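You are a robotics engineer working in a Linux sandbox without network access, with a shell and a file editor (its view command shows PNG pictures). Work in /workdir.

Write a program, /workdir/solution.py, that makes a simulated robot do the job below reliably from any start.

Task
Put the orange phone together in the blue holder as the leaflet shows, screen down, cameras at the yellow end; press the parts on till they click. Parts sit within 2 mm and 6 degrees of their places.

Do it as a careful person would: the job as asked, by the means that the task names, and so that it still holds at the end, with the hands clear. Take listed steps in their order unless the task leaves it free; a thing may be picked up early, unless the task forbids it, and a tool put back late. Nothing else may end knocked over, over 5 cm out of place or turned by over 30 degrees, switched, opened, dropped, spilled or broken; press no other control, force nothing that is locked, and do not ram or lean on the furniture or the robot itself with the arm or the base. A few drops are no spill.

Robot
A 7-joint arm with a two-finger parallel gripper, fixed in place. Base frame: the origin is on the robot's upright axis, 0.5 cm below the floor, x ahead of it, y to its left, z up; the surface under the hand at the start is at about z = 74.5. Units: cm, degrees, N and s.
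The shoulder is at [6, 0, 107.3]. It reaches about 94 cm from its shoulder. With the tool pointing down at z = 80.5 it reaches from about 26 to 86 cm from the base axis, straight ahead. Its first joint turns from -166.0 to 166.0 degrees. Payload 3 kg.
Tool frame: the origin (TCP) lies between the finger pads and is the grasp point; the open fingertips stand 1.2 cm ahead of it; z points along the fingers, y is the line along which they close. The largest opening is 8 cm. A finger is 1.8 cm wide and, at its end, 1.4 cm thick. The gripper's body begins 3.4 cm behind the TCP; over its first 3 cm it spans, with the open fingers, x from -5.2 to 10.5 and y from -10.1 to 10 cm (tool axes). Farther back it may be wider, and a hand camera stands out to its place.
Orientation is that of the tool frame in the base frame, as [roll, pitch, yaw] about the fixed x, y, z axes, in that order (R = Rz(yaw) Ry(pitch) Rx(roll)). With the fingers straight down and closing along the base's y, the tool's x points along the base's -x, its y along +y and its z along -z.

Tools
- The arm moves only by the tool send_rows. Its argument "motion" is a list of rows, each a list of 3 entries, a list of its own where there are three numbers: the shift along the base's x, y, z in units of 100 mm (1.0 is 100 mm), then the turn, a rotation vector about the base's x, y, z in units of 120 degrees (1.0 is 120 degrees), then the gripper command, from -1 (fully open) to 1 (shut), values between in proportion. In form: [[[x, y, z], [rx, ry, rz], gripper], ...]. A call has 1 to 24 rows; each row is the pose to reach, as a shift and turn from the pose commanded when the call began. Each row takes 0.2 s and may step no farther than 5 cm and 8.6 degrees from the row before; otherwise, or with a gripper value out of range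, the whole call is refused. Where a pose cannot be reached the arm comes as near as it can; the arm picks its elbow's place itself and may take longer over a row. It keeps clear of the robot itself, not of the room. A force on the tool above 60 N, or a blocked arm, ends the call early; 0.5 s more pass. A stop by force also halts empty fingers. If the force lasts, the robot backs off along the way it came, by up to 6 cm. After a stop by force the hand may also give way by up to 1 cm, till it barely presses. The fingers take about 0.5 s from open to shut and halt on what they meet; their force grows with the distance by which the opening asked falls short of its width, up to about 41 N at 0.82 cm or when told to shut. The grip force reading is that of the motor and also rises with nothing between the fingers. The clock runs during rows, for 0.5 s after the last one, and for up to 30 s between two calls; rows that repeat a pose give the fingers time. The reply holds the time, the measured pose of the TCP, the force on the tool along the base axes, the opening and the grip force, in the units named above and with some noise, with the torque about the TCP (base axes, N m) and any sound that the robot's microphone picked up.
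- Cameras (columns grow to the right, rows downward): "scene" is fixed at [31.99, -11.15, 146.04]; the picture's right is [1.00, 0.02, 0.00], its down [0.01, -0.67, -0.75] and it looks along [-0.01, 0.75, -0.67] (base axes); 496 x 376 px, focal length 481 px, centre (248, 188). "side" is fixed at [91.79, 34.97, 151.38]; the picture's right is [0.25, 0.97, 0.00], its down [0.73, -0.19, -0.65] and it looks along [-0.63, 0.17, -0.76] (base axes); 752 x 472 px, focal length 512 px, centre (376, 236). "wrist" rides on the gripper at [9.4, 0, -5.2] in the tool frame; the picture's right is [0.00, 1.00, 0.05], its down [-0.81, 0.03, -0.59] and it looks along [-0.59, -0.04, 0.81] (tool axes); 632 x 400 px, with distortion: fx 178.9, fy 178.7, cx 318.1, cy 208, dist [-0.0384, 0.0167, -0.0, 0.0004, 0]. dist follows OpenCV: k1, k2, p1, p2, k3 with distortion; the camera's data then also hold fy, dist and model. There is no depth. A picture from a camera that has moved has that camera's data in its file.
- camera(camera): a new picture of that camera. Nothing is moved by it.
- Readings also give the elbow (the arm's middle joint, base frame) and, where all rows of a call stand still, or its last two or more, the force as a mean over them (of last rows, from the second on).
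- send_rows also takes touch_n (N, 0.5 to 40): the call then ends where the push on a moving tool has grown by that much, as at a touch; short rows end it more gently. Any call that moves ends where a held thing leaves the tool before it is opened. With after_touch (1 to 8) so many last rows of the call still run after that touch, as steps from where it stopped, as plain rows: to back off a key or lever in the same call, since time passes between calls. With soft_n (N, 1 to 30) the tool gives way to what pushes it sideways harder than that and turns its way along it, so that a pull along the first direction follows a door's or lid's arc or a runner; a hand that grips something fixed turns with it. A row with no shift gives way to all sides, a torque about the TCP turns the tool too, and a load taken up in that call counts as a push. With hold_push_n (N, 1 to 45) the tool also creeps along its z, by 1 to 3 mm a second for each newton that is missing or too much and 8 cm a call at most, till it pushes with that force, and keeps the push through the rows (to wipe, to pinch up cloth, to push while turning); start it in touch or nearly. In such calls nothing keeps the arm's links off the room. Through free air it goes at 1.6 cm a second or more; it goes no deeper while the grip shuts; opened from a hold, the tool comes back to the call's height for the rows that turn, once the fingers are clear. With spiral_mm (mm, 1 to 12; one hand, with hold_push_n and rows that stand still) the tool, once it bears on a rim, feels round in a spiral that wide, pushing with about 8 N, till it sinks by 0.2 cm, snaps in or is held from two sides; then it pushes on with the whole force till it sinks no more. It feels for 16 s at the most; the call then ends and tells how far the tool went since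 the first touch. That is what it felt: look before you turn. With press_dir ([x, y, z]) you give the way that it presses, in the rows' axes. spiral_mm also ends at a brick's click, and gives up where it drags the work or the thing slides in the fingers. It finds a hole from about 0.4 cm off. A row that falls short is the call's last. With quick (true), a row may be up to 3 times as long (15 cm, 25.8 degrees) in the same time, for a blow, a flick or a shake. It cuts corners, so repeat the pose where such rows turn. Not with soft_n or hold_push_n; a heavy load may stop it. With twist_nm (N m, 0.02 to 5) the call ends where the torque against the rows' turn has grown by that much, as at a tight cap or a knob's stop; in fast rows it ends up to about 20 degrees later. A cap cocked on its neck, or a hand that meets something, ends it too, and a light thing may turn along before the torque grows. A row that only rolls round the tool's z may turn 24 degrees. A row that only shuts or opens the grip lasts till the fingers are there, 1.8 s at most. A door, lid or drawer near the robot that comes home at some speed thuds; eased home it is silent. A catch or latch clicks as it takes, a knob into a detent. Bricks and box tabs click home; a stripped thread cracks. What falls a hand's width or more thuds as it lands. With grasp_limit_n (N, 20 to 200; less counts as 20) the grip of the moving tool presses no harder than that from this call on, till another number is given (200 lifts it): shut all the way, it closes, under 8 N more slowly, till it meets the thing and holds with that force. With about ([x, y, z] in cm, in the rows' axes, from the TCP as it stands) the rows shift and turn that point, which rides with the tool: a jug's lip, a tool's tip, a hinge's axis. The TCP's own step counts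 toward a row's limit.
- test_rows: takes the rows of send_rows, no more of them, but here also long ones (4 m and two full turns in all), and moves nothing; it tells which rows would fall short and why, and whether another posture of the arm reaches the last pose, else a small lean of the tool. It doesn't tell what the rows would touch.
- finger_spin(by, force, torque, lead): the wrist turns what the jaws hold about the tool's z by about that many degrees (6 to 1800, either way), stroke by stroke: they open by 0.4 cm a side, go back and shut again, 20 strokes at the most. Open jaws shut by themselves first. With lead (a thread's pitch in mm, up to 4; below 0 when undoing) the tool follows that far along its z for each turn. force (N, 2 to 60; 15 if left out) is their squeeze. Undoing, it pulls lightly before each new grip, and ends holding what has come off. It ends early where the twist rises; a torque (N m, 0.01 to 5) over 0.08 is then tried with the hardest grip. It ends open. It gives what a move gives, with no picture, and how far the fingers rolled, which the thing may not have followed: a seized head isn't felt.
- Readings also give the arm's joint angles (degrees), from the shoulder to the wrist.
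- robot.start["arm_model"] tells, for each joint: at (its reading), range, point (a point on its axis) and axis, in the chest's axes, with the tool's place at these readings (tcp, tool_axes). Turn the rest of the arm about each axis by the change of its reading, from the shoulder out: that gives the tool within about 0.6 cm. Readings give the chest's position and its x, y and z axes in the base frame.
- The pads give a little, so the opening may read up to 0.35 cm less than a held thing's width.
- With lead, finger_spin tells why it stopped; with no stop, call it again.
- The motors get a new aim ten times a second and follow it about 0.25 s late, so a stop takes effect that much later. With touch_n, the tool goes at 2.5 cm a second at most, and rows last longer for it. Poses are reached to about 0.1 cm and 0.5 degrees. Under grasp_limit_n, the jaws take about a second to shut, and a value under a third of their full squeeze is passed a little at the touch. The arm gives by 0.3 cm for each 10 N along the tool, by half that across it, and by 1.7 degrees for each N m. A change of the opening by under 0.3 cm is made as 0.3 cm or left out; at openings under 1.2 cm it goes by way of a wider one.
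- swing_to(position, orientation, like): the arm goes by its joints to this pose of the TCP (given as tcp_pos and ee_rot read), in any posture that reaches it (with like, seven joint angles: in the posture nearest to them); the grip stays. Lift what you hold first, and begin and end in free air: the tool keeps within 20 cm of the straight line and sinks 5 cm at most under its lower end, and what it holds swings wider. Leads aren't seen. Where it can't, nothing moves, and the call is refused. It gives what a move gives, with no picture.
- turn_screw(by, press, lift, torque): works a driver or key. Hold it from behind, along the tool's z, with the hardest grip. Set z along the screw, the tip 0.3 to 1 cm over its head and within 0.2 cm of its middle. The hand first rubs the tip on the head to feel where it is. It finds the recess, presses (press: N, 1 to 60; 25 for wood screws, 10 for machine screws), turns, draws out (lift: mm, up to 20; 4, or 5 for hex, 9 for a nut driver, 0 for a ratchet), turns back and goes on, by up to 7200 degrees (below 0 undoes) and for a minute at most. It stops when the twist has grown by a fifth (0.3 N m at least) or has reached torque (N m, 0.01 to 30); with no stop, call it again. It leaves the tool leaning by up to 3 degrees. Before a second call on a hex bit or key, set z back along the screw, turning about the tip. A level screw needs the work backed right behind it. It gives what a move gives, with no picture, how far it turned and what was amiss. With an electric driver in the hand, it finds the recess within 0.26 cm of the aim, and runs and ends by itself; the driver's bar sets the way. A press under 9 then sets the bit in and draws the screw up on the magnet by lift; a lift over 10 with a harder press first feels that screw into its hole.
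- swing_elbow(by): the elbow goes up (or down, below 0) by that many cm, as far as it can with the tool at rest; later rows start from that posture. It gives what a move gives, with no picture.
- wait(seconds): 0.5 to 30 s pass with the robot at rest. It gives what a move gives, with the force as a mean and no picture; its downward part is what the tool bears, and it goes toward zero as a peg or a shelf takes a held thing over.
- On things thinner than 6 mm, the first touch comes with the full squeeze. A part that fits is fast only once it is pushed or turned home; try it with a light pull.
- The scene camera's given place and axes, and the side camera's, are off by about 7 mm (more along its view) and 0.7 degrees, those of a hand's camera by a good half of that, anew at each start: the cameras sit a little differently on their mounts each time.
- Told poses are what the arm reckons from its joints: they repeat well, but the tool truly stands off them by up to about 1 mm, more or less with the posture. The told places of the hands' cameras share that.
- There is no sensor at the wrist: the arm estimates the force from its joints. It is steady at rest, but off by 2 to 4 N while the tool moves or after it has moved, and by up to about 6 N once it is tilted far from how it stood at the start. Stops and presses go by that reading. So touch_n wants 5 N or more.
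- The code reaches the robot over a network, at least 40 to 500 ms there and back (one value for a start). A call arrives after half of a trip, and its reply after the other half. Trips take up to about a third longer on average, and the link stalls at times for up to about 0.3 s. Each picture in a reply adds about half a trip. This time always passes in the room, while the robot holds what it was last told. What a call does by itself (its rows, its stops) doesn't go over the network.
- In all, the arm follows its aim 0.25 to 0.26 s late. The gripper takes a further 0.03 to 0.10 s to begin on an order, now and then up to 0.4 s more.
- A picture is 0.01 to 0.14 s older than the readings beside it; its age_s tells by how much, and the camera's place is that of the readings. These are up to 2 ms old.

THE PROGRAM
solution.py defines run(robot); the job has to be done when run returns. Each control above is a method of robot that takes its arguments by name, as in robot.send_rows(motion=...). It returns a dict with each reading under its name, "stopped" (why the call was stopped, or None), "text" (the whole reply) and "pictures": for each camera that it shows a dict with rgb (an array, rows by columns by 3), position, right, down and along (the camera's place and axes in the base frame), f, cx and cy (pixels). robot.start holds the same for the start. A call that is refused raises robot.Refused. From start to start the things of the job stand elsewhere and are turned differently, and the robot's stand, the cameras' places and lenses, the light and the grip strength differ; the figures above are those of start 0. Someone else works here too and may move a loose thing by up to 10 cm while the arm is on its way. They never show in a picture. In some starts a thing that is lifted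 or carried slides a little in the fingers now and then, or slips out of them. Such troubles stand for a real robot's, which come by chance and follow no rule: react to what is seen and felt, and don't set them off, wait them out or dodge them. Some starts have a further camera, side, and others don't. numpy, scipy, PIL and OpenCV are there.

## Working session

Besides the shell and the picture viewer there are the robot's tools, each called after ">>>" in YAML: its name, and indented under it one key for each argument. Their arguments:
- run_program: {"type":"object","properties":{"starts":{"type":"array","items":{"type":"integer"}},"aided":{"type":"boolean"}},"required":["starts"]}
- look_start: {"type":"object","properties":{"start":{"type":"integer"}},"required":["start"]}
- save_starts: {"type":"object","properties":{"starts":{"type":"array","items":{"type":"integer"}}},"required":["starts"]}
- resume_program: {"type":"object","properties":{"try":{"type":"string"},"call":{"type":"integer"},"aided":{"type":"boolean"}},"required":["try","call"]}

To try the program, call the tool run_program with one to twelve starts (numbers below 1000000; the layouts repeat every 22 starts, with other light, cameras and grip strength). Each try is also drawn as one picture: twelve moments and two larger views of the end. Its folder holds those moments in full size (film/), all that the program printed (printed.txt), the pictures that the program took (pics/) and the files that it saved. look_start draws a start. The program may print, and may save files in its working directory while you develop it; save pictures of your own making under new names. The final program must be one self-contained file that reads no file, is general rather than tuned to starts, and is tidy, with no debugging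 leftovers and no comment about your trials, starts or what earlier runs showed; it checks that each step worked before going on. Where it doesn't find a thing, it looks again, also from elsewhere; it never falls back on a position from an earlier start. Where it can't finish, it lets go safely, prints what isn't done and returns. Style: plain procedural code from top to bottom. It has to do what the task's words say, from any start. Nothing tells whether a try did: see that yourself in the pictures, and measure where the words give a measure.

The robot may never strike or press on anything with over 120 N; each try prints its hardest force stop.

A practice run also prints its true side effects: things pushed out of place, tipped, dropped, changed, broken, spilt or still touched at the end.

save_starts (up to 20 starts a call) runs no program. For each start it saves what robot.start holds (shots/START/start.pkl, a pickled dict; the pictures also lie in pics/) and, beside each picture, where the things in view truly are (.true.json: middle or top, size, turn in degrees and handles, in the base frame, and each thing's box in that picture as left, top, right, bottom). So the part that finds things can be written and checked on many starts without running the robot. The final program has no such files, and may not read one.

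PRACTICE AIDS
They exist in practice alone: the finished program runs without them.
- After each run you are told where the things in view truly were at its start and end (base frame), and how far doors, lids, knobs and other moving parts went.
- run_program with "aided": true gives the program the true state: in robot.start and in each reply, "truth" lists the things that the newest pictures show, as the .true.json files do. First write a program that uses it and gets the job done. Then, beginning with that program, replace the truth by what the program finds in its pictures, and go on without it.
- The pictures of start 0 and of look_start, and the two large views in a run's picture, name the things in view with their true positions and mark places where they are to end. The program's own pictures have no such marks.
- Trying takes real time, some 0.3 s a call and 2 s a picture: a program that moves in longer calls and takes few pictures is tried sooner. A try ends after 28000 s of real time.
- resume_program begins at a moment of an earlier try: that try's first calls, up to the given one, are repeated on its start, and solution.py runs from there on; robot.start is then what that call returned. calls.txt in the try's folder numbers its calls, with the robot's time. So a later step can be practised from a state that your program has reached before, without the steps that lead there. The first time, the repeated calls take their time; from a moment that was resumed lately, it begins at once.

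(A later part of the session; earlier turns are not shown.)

```bash
cd /workdir && cat src/4_vision.py
```

```text
# ---------------------------------------------------------------------------
# Finding and measuring things in pictures
# ---------------------------------------------------------------------------

def camera_pose(picture):
    pose = make_pose(picture["position"])
    axes = np.column_stack([picture[key] for key in ("right", "down", "along")])
    pose[:3, :3] = Rotation.from_matrix(axes).as_matrix()
    return pose


def make_view(picture, correction):
    """A picture ready to measure in; correction is the error of the camera's told pose."""
    told = camera_pose(picture)
    return SimpleNamespace(
        image=cv2.GaussianBlur(np.float32(picture["rgb"]), (0, 0), 0.6),
        clear=np.ones(picture["rgb"].shape[:2], np.float32),
        unknown=np.ones(picture["rgb"].shape[:2], np.float32),
        told=told, pose=told @ correction,
        focal=np.array([picture["f"], picture.get("fy", picture["f"])]),
        centre=np.array([picture["cx"], picture["cy"]]),
        distortion=np.array(picture.get("dist", np.zeros(5)), float))


def project(view, points, camera=None):
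    """The pixels of base-frame points; far outside the picture for those that can't be seen."""
    camera = view.pose if camera is None else camera
    local = (points - camera[:3, 3]) @ camera[:3, :3]
    x, y = (np.clip(local[..., i] / np.maximum(local[..., 2], 1e-3), -3, 3) for i in (0, 1))
    k1, k2, p1, p2, k3 = view.distortion
    r2 = x * x + y * y
    gain = 1 + r2 * (k1 + r2 * (k2 + r2 * k3))
    u = x * gain + 2 * p1 * x * y + p2 * (r2 + 2 * x * x)
    v = y * gain + 2 * p2 * x * y + p1 * (r2 + 2 * y * y)
    return np.stack([u, v], -1) * view.focal + view.centre


def rays(view, pixels):
    """The base-frame directions in which these pixels look."""
    flat = cv2.undistortPoints(((pixels - view.centre) / view.focal)[:, None], np.eye(3),
                               view.distortion)[:, 0]
    return unit(np.column_stack([flat, np.ones(len(flat))]) @ view.pose[:3, :3].T)


def sample(image, pixels, method=cv2.INTER_LINEAR):
    return cv2.remap(image, np.float32(pixels), None, method)


def hide_box(view, pose, low, high):
    """Mark the pixels that a box covers as not to be used."""
    grid = np.meshgrid(*np.linspace(low, high, 5).T)
    pixels = project(view, apply(pose, np.stack(grid, -1).reshape(-1, 3)))
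    cv2.fillConvexPoly(view.clear, cv2.convexHull(np.int32(np.round(pixels))), 0)


def rule_out(view, points):
    """Mark the pixels round these points: what is there is known not to be an overturned part."""
    for point in points:
        radius = 0.45 * view.focal[0] / np.linalg.norm(point - view.pose[:3, 3])
        cv2.circle(view.unknown, np.int32(np.round(project(view, point))), round(radius), 0, -1)


def outline(patch, spacing):
    """Points round a patch, and the outward normal at each."""
    points, normals = [], []
    half = np.array([patch.width, patch.length]) / 2 - patch.radius
    for side in range(4):
        out, along = direction(90 * side), direction(90 * side + 90)
        depth, span = half[side % 2], half[1 - side % 2]
        count = int(2 * span / spacing)
        for step in np.arange(count) - (count - 1) / 2:
            points.append(out * (depth + patch.radius) + along * step * spacing)
            normals.append(out)
        count = round(np.pi / 2 * patch.radius / spacing)
        for step in np.arange(count) + 0.5:
            normals.append(direction(90 * (side + step / count)))
            points.append(out * depth + along * span + patch.radius * normals[-1])
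    return np.array(points) + (patch.x, patch.y, patch.z), np.array(normals)


def paint(patches, points):
    """The colour of a drawing at these points; zero where it has none."""
    colours = np.zeros(points.shape[:-1] + (3,), np.float32)
    for patch in patches:
        half = np.array([patch.width, patch.length]) / 2 - patch.radius
        beyond = np.maximum(np.abs(points[..., :2] - (patch.x, patch.y)) - half, 0)
        colours[np.linalg.norm(beyond, axis=-1) <= patch.radius] = patch.colour
    return colours


def shades(rgb):
    """Log brightness and two hue channels, which change little with the light."""
    red, green, blue = np.moveaxis(np.log(np.maximum(rgb, 0) + 20), -1, 0)
    return np.stack([(red + green + blue) / 3, 1.4 * (red - green),
                     0.6 * (red + green) - 1.2 * blue], -1)


def edge_field(image):
    """For each pixel the direction of the edge there, as a doubled angle; short where faint."""
    dx, dy = (cv2.Sobel(image, cv2.CV_32F, *order) / 8 for order in ((1, 0), (0, 1)))
    xx, yy, xy = (dx * dx).sum(-1), (dy * dy).sum(-1), (dx * dy).sum(-1)
    return np.stack([xx - yy, 2 * xy]) / (xx + yy + 0.003)


def square_grid(radius, cell):
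    steps = np.arange(-round(radius / cell), round(radius / cell) + 1) * cell
    x, y = np.meshgrid(steps, steps)
    return np.stack([x, y, 0 * x], -1)


@lru_cache(None)
def drawing_of(name, way):
    """The drawing of a thing that lies this way up. All faces but the top are plain."""
    drawing, (_, (width, length, height)) = DRAWINGS[name], lying(name, way)
    if way == UPRIGHT:
        return drawing
    if way != UPSIDE_DOWN:
        return (Patch(0, 0, width, length, 0, height, drawing[0].colour),)
    blocks = [patch for patch in drawing[1:] if patch.wall and not paint(drawing[:1], np.array(patch[:2])).any()]
    return tuple(patch._replace(y=-patch.y, z=height - patch.z + patch.wall, wall=0, sharp=True)
                 for patch in (drawing[0], *blocks))


def face_of(drawing):
    """The middle of the face on which most of a drawing's pattern lies."""
    return np.array([0, 0, next(patch.z for patch in drawing if patch.sharp)])


def radius_of(name):
    return np.hypot(DRAWINGS[name][0].width, DRAWINGS[name][0].length) / 2


def size_of(name):
    """The size of the box round a part."""
    return np.max([(2 * abs(patch.x) + patch.width, 2 * abs(patch.y) + patch.length, patch.z)
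                   for patch in DRAWINGS[name]], 0)


def lying(name, turn, scale=1.0):
    """For a part that is turned over like this: its pose on the ground, and its size as it lies."""
    size = scale * size_of(name)
    turned = np.abs(apply(make_pose(turn=turn), size))
    return make_pose((0, 0, turned[2] / 2), turn) @ make_pose((0, 0, -size[2] / 2)), turned


def way_up(pose):
    """Which of the ways to lie a part is nearest to."""
    return max(WAYS_UP, key=lambda turn: make_pose(turn=turn)[2, :3] @ pose[2, :3])


@lru_cache(None)
def templates(name, way):
    """The cell size at which a thing is searched for, and its looks at every turn."""
    radius = radius_of(name)
    cell = 0.07 if radius < 1.5 else 0.12 if radius < 4 else 0.22
    grid = square_grid(1.3 * radius + 2 * cell, cell)
    size = len(grid)
    fine = square_grid((3 * size - 1) / 2 * cell / 3, cell / 3)
    period = PARTS[name].period if name in PARTS else 360
    period = {UPRIGHT: period, UPSIDE_DOWN: min(period, 180)}.get(way, 180)
    looks = []
    for yaw in np.arange(0, period, 10 if radius < 2.5 else 5):
        colours = paint(drawing_of(name, way), apply(level_pose((0, 0, 0), -yaw), fine))
        inside = np.float32(colours.any(-1))
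        colours[inside == 0] = GREY
        inside, colours = (cv2.resize(cv2.GaussianBlur(image, (0, 0), 1.5), (size, size),
                                      interpolation=cv2.INTER_AREA) for image in (inside, colours))
        body, reach = np.float32(inside > 0.7), np.float32(inside > 0.01)
        tones = shades(colours)
        edges = edge_field(tones) * reach
        tones[..., 0] -= tones[body > 0, 0].mean()
        tones = np.moveaxis(tones, -1, 0) * body
        looks.append((wrap(yaw, period), np.concatenate(
            [edges / np.linalg.norm(edges), tones / np.linalg.norm(tones), [reach, body]])))
    return cell, looks


def search(view, name, scale, plane, radius, way=UPRIGHT, turn=90):
    """The best match (score up to 1, pose) for a thing that lies in the x-y plane of a pose.

    It is within radius of that pose and, lengthwise, turned from it by no more than turn.
    """
    drawing, (cell, looks) = drawing_of(name, way), templates(name, way)
    margin = looks[0][1].shape[-1] // 2
    grid = square_grid(radius / scale + margin * cell, cell) * scale
    pixels = project(view, apply(plane, grid + scale * face_of(drawing)))
    fine = sample(view.image, cv2.resize(pixels, None, fx=2, fy=2))
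    tones = shades(cv2.resize(fine, pixels.shape[:2], interpolation=cv2.INTER_AREA))
    seen = cv2.erode(np.float32(sample(view.clear, pixels) > 0.99), None)
    allowed = sample(view.unknown, pixels[margin:-margin, margin:-margin]) if way != UPRIGHT else 1
    tone_weight = 0.5 if way == UPRIGHT or np.ptp(drawing[0].colour) else 0
    edges = edge_field(tones) * seen
    tones = np.moveaxis(tones - np.float32([tones[..., 0].mean(), 0, 0]), -1, 0)
    size = [fft.next_fast_len(len(grid), True)] * 2
    spectra = fft.rfft2(np.concatenate(
        [edges, tones, [(edges ** 2).sum(0), (tones ** 2).sum(0), seen]]), size)
    count = len(grid) - 2 * margin
    best = (0, plane)
    for yaw, look in looks:
        if abs(wrap(yaw, 180)) > turn:
            continue
        kernel = np.conj(fft.rfft2(look, size))
        both = spectra[:7] * kernel
        sums = [both[:2].sum(0), both[2:5].sum(0), both[5], both[6],
                spectra[2] * kernel[6], spectra[7] * kernel[6]]
        edge, tone, edge_power, tone_power, brightness, visible = (
            fft.irfft2(np.array(sums), size)[:, :count, :count])
        area = look[6].sum()
        edge /= np.sqrt(np.maximum(edge_power, 0) + 0.01 * area)
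        tone /= np.sqrt(np.maximum(tone_power - brightness ** 2 / area, 0) + 0.002 * area)
        scores = (edge + tone_weight * (tone - edge)) * (visible > 0.85 * area) * allowed
        row, column = np.unravel_index(scores.argmax(), scores.shape)
        if scores[row, column] > best[0]:
            best = scores[row, column], plane @ level_pose(grid[row + margin, column + margin], yaw)
    return best


@lru_cache(None)
def edge_model(patches):
    """Points on a drawing's sharp edges: place, normal, wall height and colour step inward."""
    found = []
    for index, patch in enumerate(patches):
        if not patch.sharp:
            continue
        points, normals = outline(patch, np.clip((patch.width + patch.length) / 30, 0.08, 0.2))
        inner, outer = points - 0.02 * normals, points + 0.02 * normals
        beside = paint(patches, outer)
        steps = unit(shades(np.float32(patch.colour)) - shades(beside))
        steps[~beside.any(-1)] = 0
        keep = ~paint(patches[index + 1:], inner).any(-1) & (beside != patch.colour).any(-1)
        found.append([a[keep] for a in (points, normals, np.full(len(keep), patch.wall), steps)])
    return [np.concatenate(column) for column in zip(*found)]


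def find_edges(view, drawing, scale, pose, reach):
    """Where a thing's edges lie in a view, within reach pixels of where the pose puts them."""
    points, normals, walls, steps = edge_model(drawing)
    outward = normals @ pose[:3, :3].T
    facing = ((view.pose[:3, 3] - apply(pose, points * scale)) * outward).sum(1) > 0
    points = points - np.outer(walls * facing, (0, 0, 1))
    places = apply(pose, points * scale)
    pixels = project(view, places)
    along = unit(project(view, places + 0.01 * np.cross(pose[:3, 2], outward)) - pixels)
    across = along[:, ::-1] * (-1, 1)
    offsets = np.arange(-reach - 0.75, reach + 0.8, 0.25)
    lines = pixels[:, None] + offsets[:, None] * across[:, None]
    profile = sum(sample(view.image, lines + k * along[:, None], cv2.INTER_CUBIC)
                  for k in (-1, 0, 1)) / 3
    strength = np.linalg.norm(profile[:, :-4] - profile[:, 4:], axis=-1)
    tones = shades(profile)
    agreement = (unit(tones[:, :-4] - tones[:, 4:]) * steps[:, None]).sum(-1)
    agreement[~steps.any(-1)] = 1
    before, here, after = strength[:, :-2], strength[:, 1:-1], strength[:, 2:]
    merit = here * (here > before) * (here >= after) * (agreement[:, 1:-1] > 0.2)
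    peak = np.arange(len(points)), merit.argmax(1)
    bend = np.minimum(before[peak] - 2 * here[peak] + after[peak], -1e-6)
    shift = offsets[peak[1] + 3] + 0.125 * (before[peak] - after[peak]) / bend
    visible = sample(view.clear, lines).min(1) > 0.99
    good = visible & (merit[peak] > 3)
    return SimpleNamespace(
        view=view, points=points[good], across=across[good], visible=visible.sum(),
        pixels=(pixels + shift[:, None] * across)[good],
        weight=np.minimum(merit[peak][good] / 15, 1))


def edge_errors(edges, scale, pose, camera=None):
    expected = project(edges.view, apply(pose, edges.points * scale), camera)
    return ((expected - edges.pixels) * edges.across).sum(1)


def agreeing_share(found, scale, pose):
    agree = sum((np.abs(edge_errors(edges, scale, pose)) < 0.7).sum() for edges in found)
    return agree / max(sum(edges.visible for edges in found), 20)


def soften(errors, limit):
    """Errors whose squares grow only slowly beyond the limit, so that strays count little."""
    return np.sign(errors) * limit * np.sqrt(np.log1p((errors / limit) ** 2))


def fit(views, drawing, scale, guess, freedom, reaches=(4, 2.5, 1.5, 1.5)):
    """Fit a drawing to the views. Gives the share of its edges that agree, and its pose.

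    freedom tells how far the pose may be from the guess: x, y, z and the turns about them.
    """
    def pose_at(change):
        return guess @ make_pose(*np.split(change * freedom, 2))

    def errors(change):
        pose = pose_at(change)
        return np.concatenate([soften(edge_errors(edges, scale, pose), reach / 4) * edges.weight
                               for edges in found] + [change])

    change = np.zeros(6)
    for reach in reaches:
        found = [find_edges(view, drawing, scale, pose_at(change), reach) for view in views]
        change = least_squares(errors, change, max_nfev=15).x
    return agreeing_share(found, scale, pose_at(change)), pose_at(change)


def fit_camera(views, name, scale, guess):
    """Fit the camera's correction and the kit's scale to views of a level thing of known height.

    Gives the share of edges that agree, the scale, the thing's pose and the correction.
    """
    def solution(change):
        shift, turn, (x, y, yaw), (growth,) = np.split(change, (3, 6, 9))
        return (scale + 0.05 * growth, guess @ level_pose((x, y, 0), 5 * yaw),
                make_pose(shift, 0.4 * turn))

    def errors(change):
        size, pose, correction = solution(change)
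        return np.concatenate([
            soften(edge_errors(edges, size, pose, edges.view.told @ correction), reach / 4)
            * edges.weight for edges in found] + [change])

    drawing, found = DRAWINGS[name], []
    for view in views:
        matches = [search(view, name, scale, raised(guess, height), 3, turn=15)
                   for height in np.arange(-2.5, 2.6, 0.5)]
        share, pose = max((fit([view], drawing, scale, pose, (0.5, 0.5, 0.5, 0.3, 0.3, 4))
                           for _, pose in matches), key=first)
        if share > 0.55:
            found.append(find_edges(view, drawing, scale, pose, 2))
    change = np.zeros(10)
    for reach in (40, 4, 2.5, 1.5, 1.5):
        change = least_squares(errors, change, max_nfev=20).x
        size, pose, correction = solution(change)
        for view in views:
            view.pose = view.told @ correction
        found = [find_edges(view, drawing, size, pose, min(reach, 4)) for view in views]
    return agreeing_share(found, size, pose), size, pose, correction


def meeting_depth(base, ray, other):
    """How far along a ray it passes nearest to another one that starts base away from it."""
    across = np.cross(ray, other)
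    return (np.cross(base, other) * across).sum(-1) / ((across ** 2).sum(-1) + 1e-9)


def stereo_points(view, other):
    """The base-frame places of the spots that can be recognised in both views."""
    spots, marks = zip(*(cv2.SIFT_create(contrastThreshold=0.02).detectAndCompute(
        np.uint8(v.image.mean(-1).clip(0, 255)), np.uint8(v.clear)) for v in (view, other)))
    if min(map(len, spots)) < 2:
        return np.zeros((0, 3))
    pairs = np.array([(a.queryIdx, a.trainIdx) for a, b in cv2.BFMatcher().knnMatch(*marks, k=2)
                      if a.distance < 0.7 * b.distance], int).reshape(-1, 2)
    if not len(pairs):
        return np.zeros((0, 3))
    a, b = (rays(v, cv2.KeyPoint_convert(found))[index]
            for v, found, index in zip((view, other), spots, pairs.T))
    base = other.pose[:3, 3] - view.pose[:3, 3]
    depth = meeting_depth(base, a, b)
    meet = (np.abs(unit(np.cross(a, b)) @ base) < 0.25) & (depth > 12) & (depth < 70)
    return (view.pose[:3, 3] + depth[:, None] * a)[meet]


@lru_cache(None)
def face_model(name):
    """A grid of points on a part's top, which of them belong to it, and its shades there."""
    grid = square_grid(1.3 * radius_of(name), radius_of(name) / 40)
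    grid[..., 2] = paint([patch._replace(colour=patch.z) for patch in DRAWINGS[name]], grid)[..., 0]
    colours = paint(DRAWINGS[name], grid)
    return grid, cv2.erode(np.float32(colours.any(-1)), None), shades(colours)


def likeness(view, name, scale, pose):
    """How well the pattern on a part's top agrees with a view, from -1 to 1."""
    grid, inside, drawn = face_model(name)
    pixels = project(view, apply(pose, grid * scale))
    weight = inside * sample(view.clear, pixels)

    def details(tones):
        fine, coarse = (cv2.GaussianBlur(tones * weight[..., None], (0, 0), blur)
                        / (cv2.GaussianBlur(weight, (0, 0), blur)[..., None] + 1e-6) for blur in (1, 6))
        return unit(((fine - coarse) * weight[..., None]).ravel())

    return details(drawn) @ details(shades(sample(view.image, pixels)))


def search_both(views, name, way, scale, plane, radius, turn=90):
    """Search two views. Gives the mean score, and each match moved to where the two rays meet."""
    face, eyes = scale * face_of(drawing_of(name, way)), [view.pose[:3, 3] for view in views]
    scores, poses = zip(*(search(view, name, scale, plane, radius, way, turn) for view in views))
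    ray, other = (unit(apply(pose, face) - eye) for pose, eye in zip(poses, eyes))
    meeting = eyes[0] + meeting_depth(eyes[1] - eyes[0], ray, other) * ray
    if (abs(unit(np.cross(ray, other)) @ (eyes[1] - eyes[0])) < 0.3 + 0.1 * radius_of(name)
            and abs(meeting[2] - apply(plane, face)[2]) < 3):
        poses = [make_pose(meeting - apply(pose, face)) @ pose for pose in poses]
    return np.mean(scores), poses[::1 if scores[0] > scores[1] else -1]


def find_tilt(views, name, way, scale, pose):
    """Tilt a match this way and that for as long as it gets better."""
    for step in (16, 16, 12, 8, 4):
        planes = [pose] + [pose @ make_pose(turn=step * direction(yaw)) for yaw in range(0, 360, 60)]
        _, (pose, _) = max((search_both(views, name, way, scale, plane, 0.4 + 0.1 * radius_of(name), 10)
                            for plane in planes), key=first)
    return pose


def locate(views, name, way, scale, centre, tilted):
    """The best match in two views for a part that lies this way up, level or tilted, near a point.

    Gives its merit, which also counts the pattern on the top, a confidence up to 1, and its pose.
    """
    _, guesses = search_both(views, name, way, scale, level_pose(centre), 2.5)
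    if tilted:
        guesses = [find_tilt(views, name, way, scale, guesses[0])] * 2
    matches = [search(view, name, scale, guess, 0.8, way) for view, guess in zip(views, guesses)]
    changes = [np.eye(4)]
    if way != UPSIDE_DOWN and (way != UPRIGHT or PARTS[name].period == 360):
        changes += [level_pose((0, 0, 0), 180)]
    if DRAWINGS[name][0].length > 4 * DRAWINGS[name][0].width:
        changes += [level_pose((0, along, 0)) for along in (-0.4, 0.4)]
    tilt, results = 10 if tilted else 1, []
    for (score, guess), change in product(matches, changes):
        share, pose = fit(views, drawing_of(name, way), scale, guess @ change, (0.3, 0.3, 0.3, tilt, tilt, 6))
        pose = pose @ lying(name, way, scale)[0]
        pattern = sum(likeness(view, name, scale, pose) - 0.2 for view in views
                      if relative(pose, view.pose)[2, 3] > 1) / 2
        results.append(((score + share) / 2 + pattern, (score + share) / 2, pose))
    return max(results, key=first)
```

```bash
cd /workdir && cat src/5_motion.py src/6_setup.py
```

```text
# ---------------------------------------------------------------------------
# Moving the hand
# ---------------------------------------------------------------------------

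def tool_pose(reading):
    pose = make_pose(reading["tcp_pos"])
    pose[:3, :3] = Rotation.from_euler("xyz", reading["ee_rot"], degrees=True).as_matrix()
    return pose


def hand_pose(position, heading, lean=(0, 0, 0)):
    """The fingers point down and the camera looks toward heading; then the hand leans."""
    return make_pose(position, lean) @ level_pose((0, 0, 0), heading) @ np.diag([-1, 1, -1, 1])


def heading_and_lean(pose):
    lean = unit(np.cross((0, 0, -1), pose[:3, 2])) * tilt_of(pose)
    return yaw_of(make_pose(turn=-lean) @ pose) + 180, lean


def bearing(job, position):
    offset = position - job.shoulder
    return np.degrees(np.arctan2(offset[..., 1], offset[..., 0]))


def wrist_turn(job, pose):
    """The hand's heading, counted from the way that the arm points."""
    middle = np.mean(WRIST_RANGE)
    return wrap(heading_and_lean(pose)[0] - bearing(job, pose[:3, 3]) - middle) + middle


def outward_lean(job, position, angle):
    return direction(bearing(job, position) - 90) * angle


def leaflet_gap(job, pose):
    """How far the hand stays from the leaflet; for one pose or an array of them."""
    if job.leaflet is None:
        return np.inf
    local = relative(job.leaflet, pose)
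    x, _, z = np.moveaxis(local[..., :3, :3] @ HAND_CORNERS.T + local[..., :3, 3:], -2, 0)
    return np.maximum(z, np.abs(x) - LEAFLET_HALF_WIDTH).min(-1)


def stretch(job, pose):
    """The distance from the shoulder to the wrist; for one pose or an array of them."""
    axis = pose[..., :3, 2]
    flange = pose[..., :3, 3] - HAND_LENGTH * axis - job.shoulder
    across = np.linalg.norm(np.cross(flange, axis), axis=-1)
    return np.hypot((flange * axis).sum(-1), across - WRIST_OFFSET)


def can_reach(job, pose):
    return (ARM_SPAN[0] < stretch(job, pose) < ARM_SPAN[1] and leaflet_gap(job, pose) > 1.0
            and WRIST_RANGE[0] < wrist_turn(job, pose) < WRIST_RANGE[1])


def path(job, start, end, step):
    """Poses from start to end, a row apart; the wrist turns the way that it has room for."""
    (heading, lean), (last_heading, last_lean) = heading_and_lean(start), heading_and_lean(end)
    shift, tip = end[:3, 3] - start[:3, 3], last_lean - lean
    turn = (wrist_turn(job, end) - wrist_turn(job, start)
            + wrap(bearing(job, end[:3, 3]) - bearing(job, start[:3, 3])))
    count = int(max(np.linalg.norm(shift) / step, (abs(turn) + np.linalg.norm(tip)) / 7.5)) + 1
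    return [hand_pose(start[:3, 3] + share * shift, heading + share * turn, lean + share * tip)
            for share in np.arange(1, count + 1) / count]


def send(job, steps, **options):
    """Run rows, each given as (shift, turn) from the present aim."""
    grip = 1 - 2 * min(job.opening / FULL_OPENING, 1)
    rows = [[list(np.divide(shift, 10)), list(np.divide(turn, 120)), grip] for shift, turn in steps]
    job.reading = job.robot.send_rows(motion=rows, **options)
    job.pose = tool_pose(job.reading)
    job.clicks += sum(job.reading["text"].count(sound) for sound in ("snap", "click"))
    if job.held_width and not -0.35 < job.reading["opening"] - job.held_width < 0.2:
        job.held_width = 0
        raise Trouble("it is not in the fingers")


def follow(job, poses, **options):
    """Go through these poses, a row for each. False if something stopped the hand."""
    for start in range(0, len(poses), 20):
        send(job, [(pose[:3, 3] - job.pose[:3, 3], turn_between(job.pose, pose))
                   for pose in path(job, job.pose, poses[start], 4) + poses[start + 1:start + 20]],
             **options)
        if job.reading["stopped"] or "out of reach" in job.reading["text"]:
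            return False
    return True


def move(job, target, step=3.0, rest=0, **options):
    """Go straight to a pose. False if something stopped the hand."""
    return follow(job, path(job, job.pose, target, step) + [target] * rest, **options)


def settle(job, target, tolerance=(0.03, 0.03, 0.06)):
    """Take out the error that the friction in the joints leaves after a move."""
    for _ in range(4):
        if (np.all(np.abs(target[:3, 3] - job.pose[:3, 3]) < tolerance)
                or not move(job, target, rest=1)):
            return


def shift(job, *shifts):
    """Shift the aim by each of these in turn, all counted from where it is now."""
    send(job, [(step, np.zeros(3)) for step in shifts])


def above_parts(job, pose):
    """The pose, raised if need be until the hand clears everything on the table."""
    return raised(pose, max(0, job.clear_height - apply(pose, HAND_CORNERS)[:, 2].min()))


def travel(job, target):
    """Go to above a pose at a height that clears the parts, and round the leaflet if need be."""
    start, end = above_parts(job, job.pose), above_parts(job, target)
    needed = min(leaflet_gap(job, start), leaflet_gap(job, end), 2.0) - 0.2
    stops = [start, end]
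    for detour in (4, 8, 14, 20):
        if all(leaflet_gap(job, pose) > needed and stretch(job, pose) < ARM_SPAN[1] + 0.3
               for a, b in zip(stops, stops[1:]) for pose in path(job, a, b, 2.0)):
            break
        stops = [start, *(make_pose(-detour * direction(bearing(job, pose[:3, 3]))) @ pose
                          for pose in (start, end)), end]
    for stop in stops:
        if not np.allclose(stop[:3], job.pose[:3], rtol=0, atol=(0.02, 0.02, 0.02, 0.3)):
            if not move(job, stop, step=1.0 if stop is start else 3.0, rest=1):
                raise Trouble("the hand was stopped on its way")


def set_opening(job, opening):
    job.opening = opening
    shift(job, np.zeros(3), np.zeros(3))


def feel_down(job, target):
    """Go down to a pose, or until the hand touches something. True at a touch."""
    return not move(job, target, step=0.15, touch_n=7)


def take_view(job):
    """A picture of the wrist camera, with the fingers marked as in the way."""
    view = make_view(job.robot.camera(camera="wrist")["pictures"]["wrist"], job.correction)
    view.image *= job.white_balance
    half = job.reading["opening"] / 2
    for side in (-1, 1):
        hide_box(view, job.pose, (-1, side * (half - 0.1), -4), (1, side * (half + 1.5), TIP + 0.1))
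    hide_box(view, job.pose, (-3, -12, -5), (3, 12, -1.8))
    return view


def viewpoint(job, point, heading, back, height, aside):
    """The hand pose that has the camera behind, above and beside a point; None if out of reach."""
    offset = aside * direction(heading + 90) - back * direction(heading) + (0, 0, height)
    for angle in range(0, 41, 4):
        lean = outward_lean(job, point, angle)
        pose = hand_pose((0, 0, 0), heading, lean)
        pose[:3, 3] = apply(make_pose(point, lean / 2), offset) - pose[:3, :3] @ job.camera
        pose = above_parts(job, pose)
        if can_reach(job, pose):
            return pose
    return None


def look_at(job, point, heading, back, height, asides=(0,)):
    """Take views of a point, from as near to the wanted heading as the arm can."""
    job.opening = FULL_OPENING
    for further, turn in product((0, 4, 8), sorted(range(-165, 181, 15), key=abs)):
        poses = [viewpoint(job, point, heading + turn, back + further, height + further, aside)
                 for aside in asides]
        if all(pose is not None for pose in poses):
            views = []
            for pose in poses:
                travel(job, pose)
                views.append(take_view(job))
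            return views
    return []


def look_closely(job, point, heading, radius):
    """Two views from the left and the right that show everything within radius of a point."""
    aside = 2.8 + 0.15 * radius
    return look_at(job, point, heading, 2.5 + 0.85 * radius, 8 + 0.5 * radius, (-aside, aside))


# ---------------------------------------------------------------------------
# Getting to know the workplace
# ---------------------------------------------------------------------------

def begin(robot):
    start = robot.start
    pose = tool_pose(start)
    return SimpleNamespace(
        robot=robot, reading=start, pose=pose, opening=FULL_OPENING, held_width=0, clicks=0,
        shoulder=np.add(start["chest position"], start["arm_model"]["point"][0]),
        camera=relative(pose, camera_pose(start["pictures"]["wrist"]))[:3, 3],
        correction=np.eye(4), white_balance=np.ones(3, np.float32), scale=1.0,
        table=TABLE_HEIGHT, clear_height=TABLE_HEIGHT + 8, leaflet=None, holder=None, phone=None,
        places={}, posts={}, mounted=[])


def find_holder(job):
    """Find the holder in the fixed cameras' pictures, then face it and find it again."""
    middle = job.shoulder + (40, 35, TABLE_HEIGHT + PAD_ABOVE_TABLE - job.shoulder[2])
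    _, guess = max((search(make_view(picture, np.eye(4)), "holder", 1, level_pose(middle), 50)
                    for picture in job.robot.start["pictures"].values()), key=first)
    for turn in (0, -25, 25, -50, 50):
        heading = np.clip(bearing(job, guess[:3, 3]) + turn, -30, 85)
        lookout = hand_pose(job.shoulder + 50 * direction(heading) - (0, 0, 5), heading)
        job.reading = job.robot.swing_to(
            position=list(lookout[:3, 3]), like=[heading, 0, 0, 130, 0, 50, 0],
            orientation=list(Rotation.from_matrix(lookout[:3, :3]).as_euler("xyz", degrees=True)))
        job.pose = tool_pose(job.reading)
        ahead = np.append((job.shoulder + 65 * direction(heading))[:2], middle[2])
        score, job.holder = search(take_view(job), "holder", 1, level_pose(ahead), 30)
        if score > 0.45:
            return
    raise Trouble("the holder was not found")


def find_leaflet(job):
    """Find the plane of the leaflet, which stands behind the holder, and the colour of white."""
    heading = yaw_of(job.holder) + 90
    views = look_at(job, job.holder[:3, 3], heading, 10, 22, (-7, 0, 7))
    if not views:
        raise Trouble("the holder is out of reach")
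    pixels = np.concatenate([view.image[view.clear > 0] for view in views])
    paleness = pixels.min(1)
    job.white_balance = 170 / np.median(pixels[paleness >= np.percentile(paleness, 92)], 0)
    _, job.holder = search(views[1], "holder", 1, job.holder, 6)
    points = np.concatenate([stereo_points(*pair) for pair in zip(views, views[1:])])
    points = apply(np.linalg.inv(job.holder), points)
    points = points[(points[:, 1] > 8) & (points[:, 2] > 1)]
    most, leaflet = 12, make_pose((0, 10, 0), (60, 0, 0))
    for yaw, slope in product(range(-45, 46), range(52, 76)):
        plane = level_pose((0, 0, 0), yaw) @ make_pose(turn=(slope, 0, 0))
        local = points @ plane[:3, :3]
        near = np.abs(local[:, 2, None] - local[:, 2]) < 0.4
        if near.sum(1).max(initial=0) > most:
            local = local[near[near.sum(1).argmax()]]
            most, leaflet = len(local), plane @ make_pose((local.min(0) + local.max(0)) / 2)
    job.leaflet = job.holder @ leaflet @ make_pose((0, 0, 0.8))


def feel_holder(job):
    """Measure the height of the holder's pad with the fingertips."""
    job.opening = 0
    pose = fingertip_pose(job, apply(job.holder, (0, -2, 0)), yaw_of(job.holder))
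    travel(job, pose)
    for _ in range(4):
        feel_down(job, raised(pose, -3))
        height = job.pose[2, 3]
        push(job, 8)
        if job.lowest[2, 3] > height - 0.2:
            job.holder = raised(job.holder, job.lowest[2, 3] - pose[2, 3])
            job.clear_height = job.holder[2, 3] + 2.7
            return
    raise Trouble("the holder was not felt")


def calibrate(job, name, guess):
    """Measure the camera's error and the kit's scale on a thing of known height; give its pose."""
    heading, views = yaw_of(guess) + 90, []
    for extra in (0, 2):
        for turn, back, height, aside in ((0, 8, 9, -3), (0, 8, 16, 4), (-85, 4, 11, 0),
                                          (-85, 10, 10, 0), (85, 4, 11, 0), (85, 10, 10, 0)):
            views += look_at(job, apply(guess, (0, -1, 0)), heading + turn,
                             back + extra, height + extra, (aside,))
        share, scale, pose, correction = fit_camera(views, name, job.scale, guess)
        if share > 0.5:
            job.scale, job.correction = scale, correction
            job.table = job.holder[2, 3] - scale * PAD_ABOVE_TABLE
            job.camera = relative(job.pose, views[-1].pose)[:3, 3]
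            return pose
    raise Trouble(f"the camera could not be checked on the {name}")


def table_spots(job, height):
    """Points at this height above the table, near enough together to see all of it."""
    z = job.scale * (height - PAD_ABOVE_TABLE)
    rows = [[(x, y, z) for x in range(-36, 37, 12)] for y in (-17, -5, 7)]
    return apply(job.holder, rows[0] + rows[1][::-1] + rows[2])


def covers(job, name, pose, point):
    """Whether a point is within the outline of a thing."""
    edge = DRAWINGS[name][0]
    x, y, _ = np.abs(apply(np.linalg.inv(pose), point))
    return x < job.scale * edge.width / 2 + 0.7 and y < job.scale * edge.length / 2 + 0.7


def sightings(job, spot, names):
    """Look at a spot and give the best match there (confidence, name, pose) for each part."""
    found = []
    for view in look_at(job, spot, yaw_of(job.holder) + 90, 9, 16):
        size = job.scale * np.array([3.6, 7.6, 0])
        hide_box(view, job.holder, -size - (0, 0, 1.5), size + (0, 0, 0.5))
        for name in names:
            score, pose = search(view, name, job.scale, level_pose(spot), 10)
            share, pose = fit([view], DRAWINGS[name], job.scale, pose, (0.3, 0.3, 0.1, 1, 1, 6))
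            found.append(((2 * score + share) / 3, name, pose))
    return found


def survey(job):
    """Look the table over and note where each part lies."""
    found = [sighting for spot in table_spots(job, POSTS_ABOVE_TABLE)
             for sighting in sightings(job, spot, PARTS)]
    for confidence, name, pose in sorted(found, key=lambda s: -s[0] - 0.03 * radius_of(s[1])):
        taken = any(covers(job, *place, pose[:3, 3]) for place in job.places.items())
        if name not in job.places and not taken and confidence > 0.4:
            job.places[name] = pose
            job.posts[name] = level_pose((*pose[:2, 3], job.table + job.scale * POSTS_ABOVE_TABLE),
                                         yaw_of(pose))
```

```bash
cd /workdir && sed -n 1,330p src/7_work.py
```

```text
# ---------------------------------------------------------------------------
# Looking for a part and for its seat
# ---------------------------------------------------------------------------

def seat_of(job, name):
    return job.phone @ make_pose(job.scale * np.array(PARTS[name].seat))


def miss_of(job, name, pose):
    """How far a part is from its seat: the shift in the phone's axes, and the turn."""
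    miss = relative(seat_of(job, name), pose)
    return miss[:3, 3], wrap(yaw_of(miss), PARTS[name].period)


def phone_drawing(names):
    """The drawing of these parts put together."""
    return tuple(patch._replace(x=patch.x + x, y=patch.y + y, z=patch.z + z)
                 for name in names for x, y, z in [PARTS[name].seat] for patch in DRAWINGS[name])


def measure_phone(job, name):
    """Measure anew where the phone is around a part's seat: it has some play in the holder."""
    views = look_closely(job, seat_of(job, name)[:3, 3], yaw_of(job.phone) + 90,
                         max(radius_of(name), 2))
    share, pose = fit(views, phone_drawing(job.mounted), job.scale, job.phone,
                      (0.1, 0.1, 0.001, 0.001, 0.001, 0.3), (3, 2, 1.5))
    if share > 0.3:
        job.phone = pose


def inspect(job, name, guess):
    """Look closely for a part at a place. Gives the confidence that it is there, and its pose."""
    plan = plan_to_seat(job, name, guess)
    heading = heading_and_lean(plan.pick)[0] if plan else bearing(job, guess[:3, 3])
    views = look_closely(job, guess[:3, 3], heading, radius_of(name))
    if not views:
        return 0, guess
    confidence, pose = locate(views, name, job.scale, guess[:3, 3], 2.5)
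    pose[2, 3] = max(pose[2, 3], job.table)
    return confidence, pose if tilt_of(pose) > 3 else level_pose(pose[:3, 3], yaw_of(pose))


def confirm(job, name, guess):
    """The pose of a part if it is found near a guess, seen from right in front; else None."""
    for _ in range(2):
        confidence, pose = inspect(job, name, guess)
        if confidence > SURE and np.linalg.norm(pose[:3, 3] - guess[:3, 3]) < 1.2:
            return pose
        if confidence < SURE - 0.15:
            break
        guess = pose
    return None


def find(job, name):
    """The pose of a part: where it was last, or else wherever it is found on the table."""
    last = job.places.get(name, job.holder)
    pose = confirm(job, name, last)
    if pose is not None:
        return pose
    spots = table_spots(job, POSTS_ABOVE_TABLE / 2)
    near = np.append(last[:2, 3], spots[0, 2])
    for spot in [near, *sorted(spots, key=lambda spot: np.linalg.norm(spot - near))]:
        for confidence, _, guess in sightings(job, spot, [name]):
            pose = confirm(job, name, guess) if confidence > 0.45 else None
            if pose is not None:
                return pose
    raise Trouble("it was not found")


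# ---------------------------------------------------------------------------
# Planning how to take a part
# ---------------------------------------------------------------------------
# pick and put are poses of the hand, held is the part's pose in the hand.

Plan = namedtuple("Plan", "pick put held width")


def grip_pose(y, z, lean, roll=0):
    """The hand closing along x, with the fingertips about y and their lowest edge at z."""
    pose = hand_pose((0, 0, 0), 90, (lean, roll, 0))
    rise = FINGER_HALF_WIDTH * abs(np.sin(np.radians(lean)))
    pose[:3, 3] = (0, y + np.clip(lean / 30, -0.5, 0.5), z + rise) - TIP * pose[:3, 2]
    return pose


def fingertip_pose(job, point, yaw):
    """The hand with its fingertips on a point; if it has to lean, then with their lower edge."""
    for lean in (0, *range(4, 31, 2)):
        pose = hand_pose((0, 0, 0), yaw + 90, lean * direction(yaw))
        pose[:3, 3] = point - pose[:3, :3] @ (FINGER_HALF_WIDTH * (lean > 0), 0, TIP)
        if can_reach(job, raised(pose, -1)):
            return pose
    raise Trouble("the holder is out of reach")


def fixtures(job):
    """The holder with the phone in it, and the posts on their plates: a pose and a drawing for each."""
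    posts = [(pose, [Patch(0, 0, 0.65 * edge.width, 0.75 * edge.length, 0, -0.2, GREY),
                     Patch(0, 0, edge.width + 3, edge.length + 3, 0, -1.2, GREY)])
             for name, pose in job.posts.items() for edge in DRAWINGS[name][:1]]
    return [(job.holder, DRAWINGS["holder"] + HOLDER_STOPS),
            (job.phone, phone_drawing(job.mounted)), *posts]


def other_parts(job, name):
    """The loose parts but for this one: a pose and a drawing for each."""
    return [(pose, DRAWINGS[other]) for other, pose in job.places.items()
            if other not in (name, *job.mounted)]


def relief(job, things, margin=0):
    """A function that tells how high points are above these things, or else above the table."""
    tops = np.linalg.inv(np.reshape(
        [pose @ make_pose(job.scale * np.array([patch.x, patch.y, patch.z]))
         for pose, patches in things for patch in patches], (-1, 4, 4)))
    halves = margin + job.scale / 2 * np.reshape(
        [(patch.width, patch.length) for _, patches in things for patch in patches], (-1, 2))

    def heights(points):
        local = np.tensordot(points, tops[:, :3, :3], (-1, -1)) + tops[:, :3, 3]
        over = (np.abs(local[..., :2]) < halves).all(-1)
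        return np.minimum(local[..., 2].min(-1, where=over, initial=np.inf),
                          points[..., 2] - job.table)

    return heights


def obstacles(job, name, margin=0):
    """The relief of all that is known to stand on the table, but for one part."""
    return relief(job, fixtures(job) + other_parts(job, name), margin)


def underside(pose, width):
    """Points under the hand and its fingertips, as they close on something this wide."""
    tips = [(x, side * (width / 2 + y), TIP) for side in (-1, 1)
            for x in (-0.85, -0.3, 0.3, 0.85) for y in (0.1, 0.7, 1.3, 1.9)]
    return apply(pose, np.concatenate([tips, HAND_BODY]))


def plan_to_seat(job, name, pose):
    """A grip that takes a part straight to its seat, as upright as can be; None if none does."""
    if way_up(pose) != UPRIGHT:
        return None
    part, seat, clearance = PARTS[name], seat_of(job, name), obstacles(job, name)
    width = job.scale * DRAWINGS[name][0].width
    grips = [grip_pose(*job.scale * np.array(part.grip), lean) for lean in range(0, 31, 2)]
    for grip in [grip for grip in grips if can_reach(job, seat @ grip)][:3]:
        picks = [pose @ level_pose((0, 0, 0), turn) @ grip
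                 for turn in range(0, 360, max(part.period, 15))]
        for pick in sorted(picks, key=lambda pick: abs(wrist_turn(job, pick))):
            if can_reach(job, pick) and clearance(underside(pick, width)).min() > -0.1:
                return Plan(pick, seat @ grip, np.linalg.inv(grip), width)
    return None


def free_spot(job, radius):
    """The emptiest place on the table in front of the holder."""
    middle = apply(job.holder, (0, -13 - radius, -job.scale * PAD_ABOVE_TABLE))
    best = (np.inf, middle)
    for view in look_at(job, middle, yaw_of(job.holder) + 90, 14, 26):
        for x, y in product(range(-9, 10, 3), (0, -3, -6)):
            spot = middle + job.holder[:3, :3] @ (x, y, 0)
            tones = shades(sample(view.image, project(view, square_grid(radius + 2, 0.2) + spot)))
            clutter = np.linalg.norm(edge_field(tones), axis=0).mean() + 0.001 * np.hypot(x, y)
            best = min(best, (clutter, spot), key=first)
    return best[1]


def all_grips(job, name, way):
    """The ways to hold a part that lies this way up, the best first.

    Each gives the hand's pose as it closes and once the part has settled in it, both from the
    ground under the part, and the width between the fingers.
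    """
    part, (_, size) = PARTS[name], lying(name, way, job.scale)
    y, z = job.scale * np.array(part.grip)
    by_its_end = abs(y) > 2
    low = z if by_its_end and way == UPRIGHT else min(z, 0.06)
    best_lean, best_end = (0, 0) if way == UPRIGHT else (ROLLING_LEAN, -1)
    options = []
    for turn in range(0, 360, 30 if part.period == 1 and way in (UPRIGHT, UPSIDE_DOWN) else 90):
        width, length = np.roll(size[:2], turn % 180 > 0)
        off_centre = y if by_its_end else min(max(length / 2 - 1.2, 0), 0.3 * length)
        if width < FULL_OPENING - 1:
            options += [(abs(lean - best_lean) + abs(roll) * (1 + width) + 6 * abs(end - best_end),
                         turn, end * off_centre, lean, roll, width)
                        for end in ((-1, 1) if by_its_end else (-1, 0, 1))
                        for lean in range(-33, 34, 3) for roll in range(-21, 22, 3)]
    for _, turn, along, lean, roll, width in sorted(options):
        slope = width / 2 * abs(np.sin(np.radians(roll)))
        height = min(low + slope, max(low, size[2] / 4) - slope)
        yield *(level_pose((0, 0, 0), turn) @ grip_pose(along, height, lean, angle)
                for angle in (roll, 0)), width


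def plan_to_table(job, name, pose, spot):
    """A grip that brings a part to a free spot, to be taken anew or to be rolled over there."""
    clearance, way = obstacles(job, name), way_up(pose)
    on_ground, _ = lying(name, way, job.scale)
    ground = pose @ np.linalg.inv(on_ground)
    places = [level_pose(spot, yaw_of(job.holder) + yaw) for yaw in (0, 45, -45, 90, -90, 135, 180)]
    places = [place for place in places if plan_to_seat(job, name, place)]
    plans = []
    for grip, settled, width in all_grips(job, name, way):
        pick = ground @ grip
        if not can_reach(job, pick):
            continue
        if way != UPRIGHT:
            places = [level_pose(spot, bearing(job, spot) + 90 - heading_and_lean(settled)[0])]
        put = next((place @ settled for place in places if can_reach(job, place @ settled)), None)
        if put is not None:
            put = raised(put, max(0, -clearance(underside(put, width)).min()))
            plans.append((clearance(underside(pick, width)).min(),
                          Plan(pick, put, relative(settled, on_ground), width)))
            if plans[-1][0] > -0.1:
                break
    if not plans:
        raise Trouble("it is out of reach")
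    return max(plans, key=first)[1]


def footprint(job, name):
    """Points all over the underside and the top of the box round a part."""
    x, y, z = job.scale * size_of(name)
    return np.array(list(product(*(np.linspace(-a / 2, a / 2, int(3 * a) + 2) for a in (x, y)), (0, z))))


def swung_to(job, pose, points):
    """The hand's poses over these points, if it goes there without turning its wrist."""
    turns = bearing(job, points) - bearing(job, pose[:3, 3])
    poses = np.tile(pose, (len(points), 1, 1))
    poses[:, :3, :3] = Rotation.from_euler("z", turns[:, None], True).as_matrix() @ pose[:3, :3]
    poses[:, :2, 3] = points[:, :2]
    return poses


def summed_risk(risk, start):
    """For each cell of a map the least risk that adds up on a way there from the start cell."""
    total = np.full(risk.shape, np.inf)
    total.flat[start] = 0
    cross = cv2.getStructuringElement(cv2.MORPH_CROSS, (3, 3))
    for _ in range(2 * len(risk)):
        total = np.minimum.reduce([total, cv2.erode(total, cross) + risk,
                                   cv2.erode(total, None) + 1.41 * risk])
    return total


def way_back(total, cell):
    """The cells that lead from one cell to the start of a map of summed risk."""
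    neighbours = np.add.outer(len(total) * np.arange(-1, 2), np.arange(-1, 2)).ravel()
    cells = [cell]
    while total.flat[cells[-1]] > 0:
        cells.append(min((cells[-1] + neighbours) % total.size, key=total.item))
    return cells


def safest_route(job, name, plan):
    """Hand poses that carry a part low, and round the other things rather than over them.

    The hand goes out to a free spot, turns there, and goes on to where it puts the part.
    """
    cell, held = 0.5, apply(plan.held, footprint(job, name))
    grid = square_grid(35, cell) + (*(plan.pick + plan.put)[:2, 3] / 2, job.table + 0.3)
    danger = (2.5 / radius_of(name) * (relief(job, fixtures(job), 0.7)(grid) < 0)
              + 8 * (relief(job, other_parts(job, name), 0.7)(grid) < 0))
    danger += cv2.GaussianBlur(danger, (0, 0), 2)
    points, risks = grid.reshape(-1, 3), []
    for pose in [plan.pick] + path(job, plan.pick, plan.put, np.inf):
        shadow = np.zeros((61, 61), np.uint8)
        columns, rows, _ = 30 + np.int32(np.round(pose[:3, :3] @ held.T / cell))
        shadow[rows, columns] = 1
        poses = swung_to(job, pose, points)
        barred = (np.maximum(1.5 - leaflet_gap(job, poses), 0)
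                  + np.abs(stretch(job, poses) - np.clip(stretch(job, poses), *ARM_SPAN)))
        risks.append(1 + cv2.dilate(danger, shadow) + 300 * barred.reshape(danger.shape))
    ends = plan.pick, plan.put
    totals = [summed_risk(risk, np.linalg.norm(points - end[:3, 3], axis=1).argmin())
              for risk, end in zip((risks[0], risks[-1]), ends)]
    turning_spot = (sum(totals) + sum(risks)).argmin()
    out, back = ([end, *swung_to(job, end, points[way_back(total, turning_spot)[::3][::-1]])]
                 for total, end in zip(totals, ends))
    poses = out + path(job, out[-1], back[-1], 3) + back[-2::-1]
    heights, levels = obstacles(job, name, 0.7), []
    for pose in poses:
        lowest = np.concatenate([underside(pose, plan.width), apply(pose, held)])
        levels.append(pose[2, 3] + max(0.8 - heights(lowest).min(),
                                       job.table + 2.9 - lowest[:, 2].min()))
    levels = ndimage.grey_dilation(levels, structure=(-6, -4, -2, 0, 0, 0, 0, 0, -2, -4, -6))
    return [raised(pose, level - pose[2, 3]) for pose, level in zip(poses, levels)]


# ---------------------------------------------------------------------------
# Handling a part
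# ---------------------------------------------------------------------------

def take(job, plan):
    """Grip a part. Gives the plan, corrected by where the fingers have really got it."""
    job.opening = plan.width + 1.0
    travel(job, plan.pick)
    move(job, raised(plan.pick, 1.0), step=0.5, touch_n=10)
    short = 0
    if feel_down(job, plan.pick) and feel_down(job, plan.pick):
        short = max(job.pose[2, 3] - plan.pick[2, 3], 0)
        if short > 0.2:
            raise Trouble("the fingers met something beside it")
        shift(job, (0, 0, 0.15), (0, 0, 0.3))
    settle(job, raised(plan.pick, short), (0.1, 0.1, 0.04))
    job.held_width = plan.width
    set_opening(job, max(plan.width - 1.2, 0))
    error = make_pose(relative(plan.pick, job.pose)[:3, 3] * (1, 0, 1))
    return plan._replace(put=plan.put @ error, held=relative(error, plan.held))


def wiggle(job, radius):
    """Bear down lightly and circle, so that what is under the fingers finds its way in."""
    down = np.array([0, 0, -0.25])
    shift(job, *(down + radius * direction(angle) for angle in range(0, 541, 30)), down, down / 2)


def put_in(job, name, plan):
    """Lower a part into its seat, as far as the fingers can go."""
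    lift = job.scale * PARTS[name].lift
    move(job, raised(plan.put, 0.7), step=1.0, rest=1)
    settle(job, raised(plan.put, 0.7), (0.03, 0.03, 0.1))
    if not feel_down(job, raised(plan.put, lift or 0.27)):
        settle(job, raised(plan.put, lift or 0.27))
        if not lift:
```

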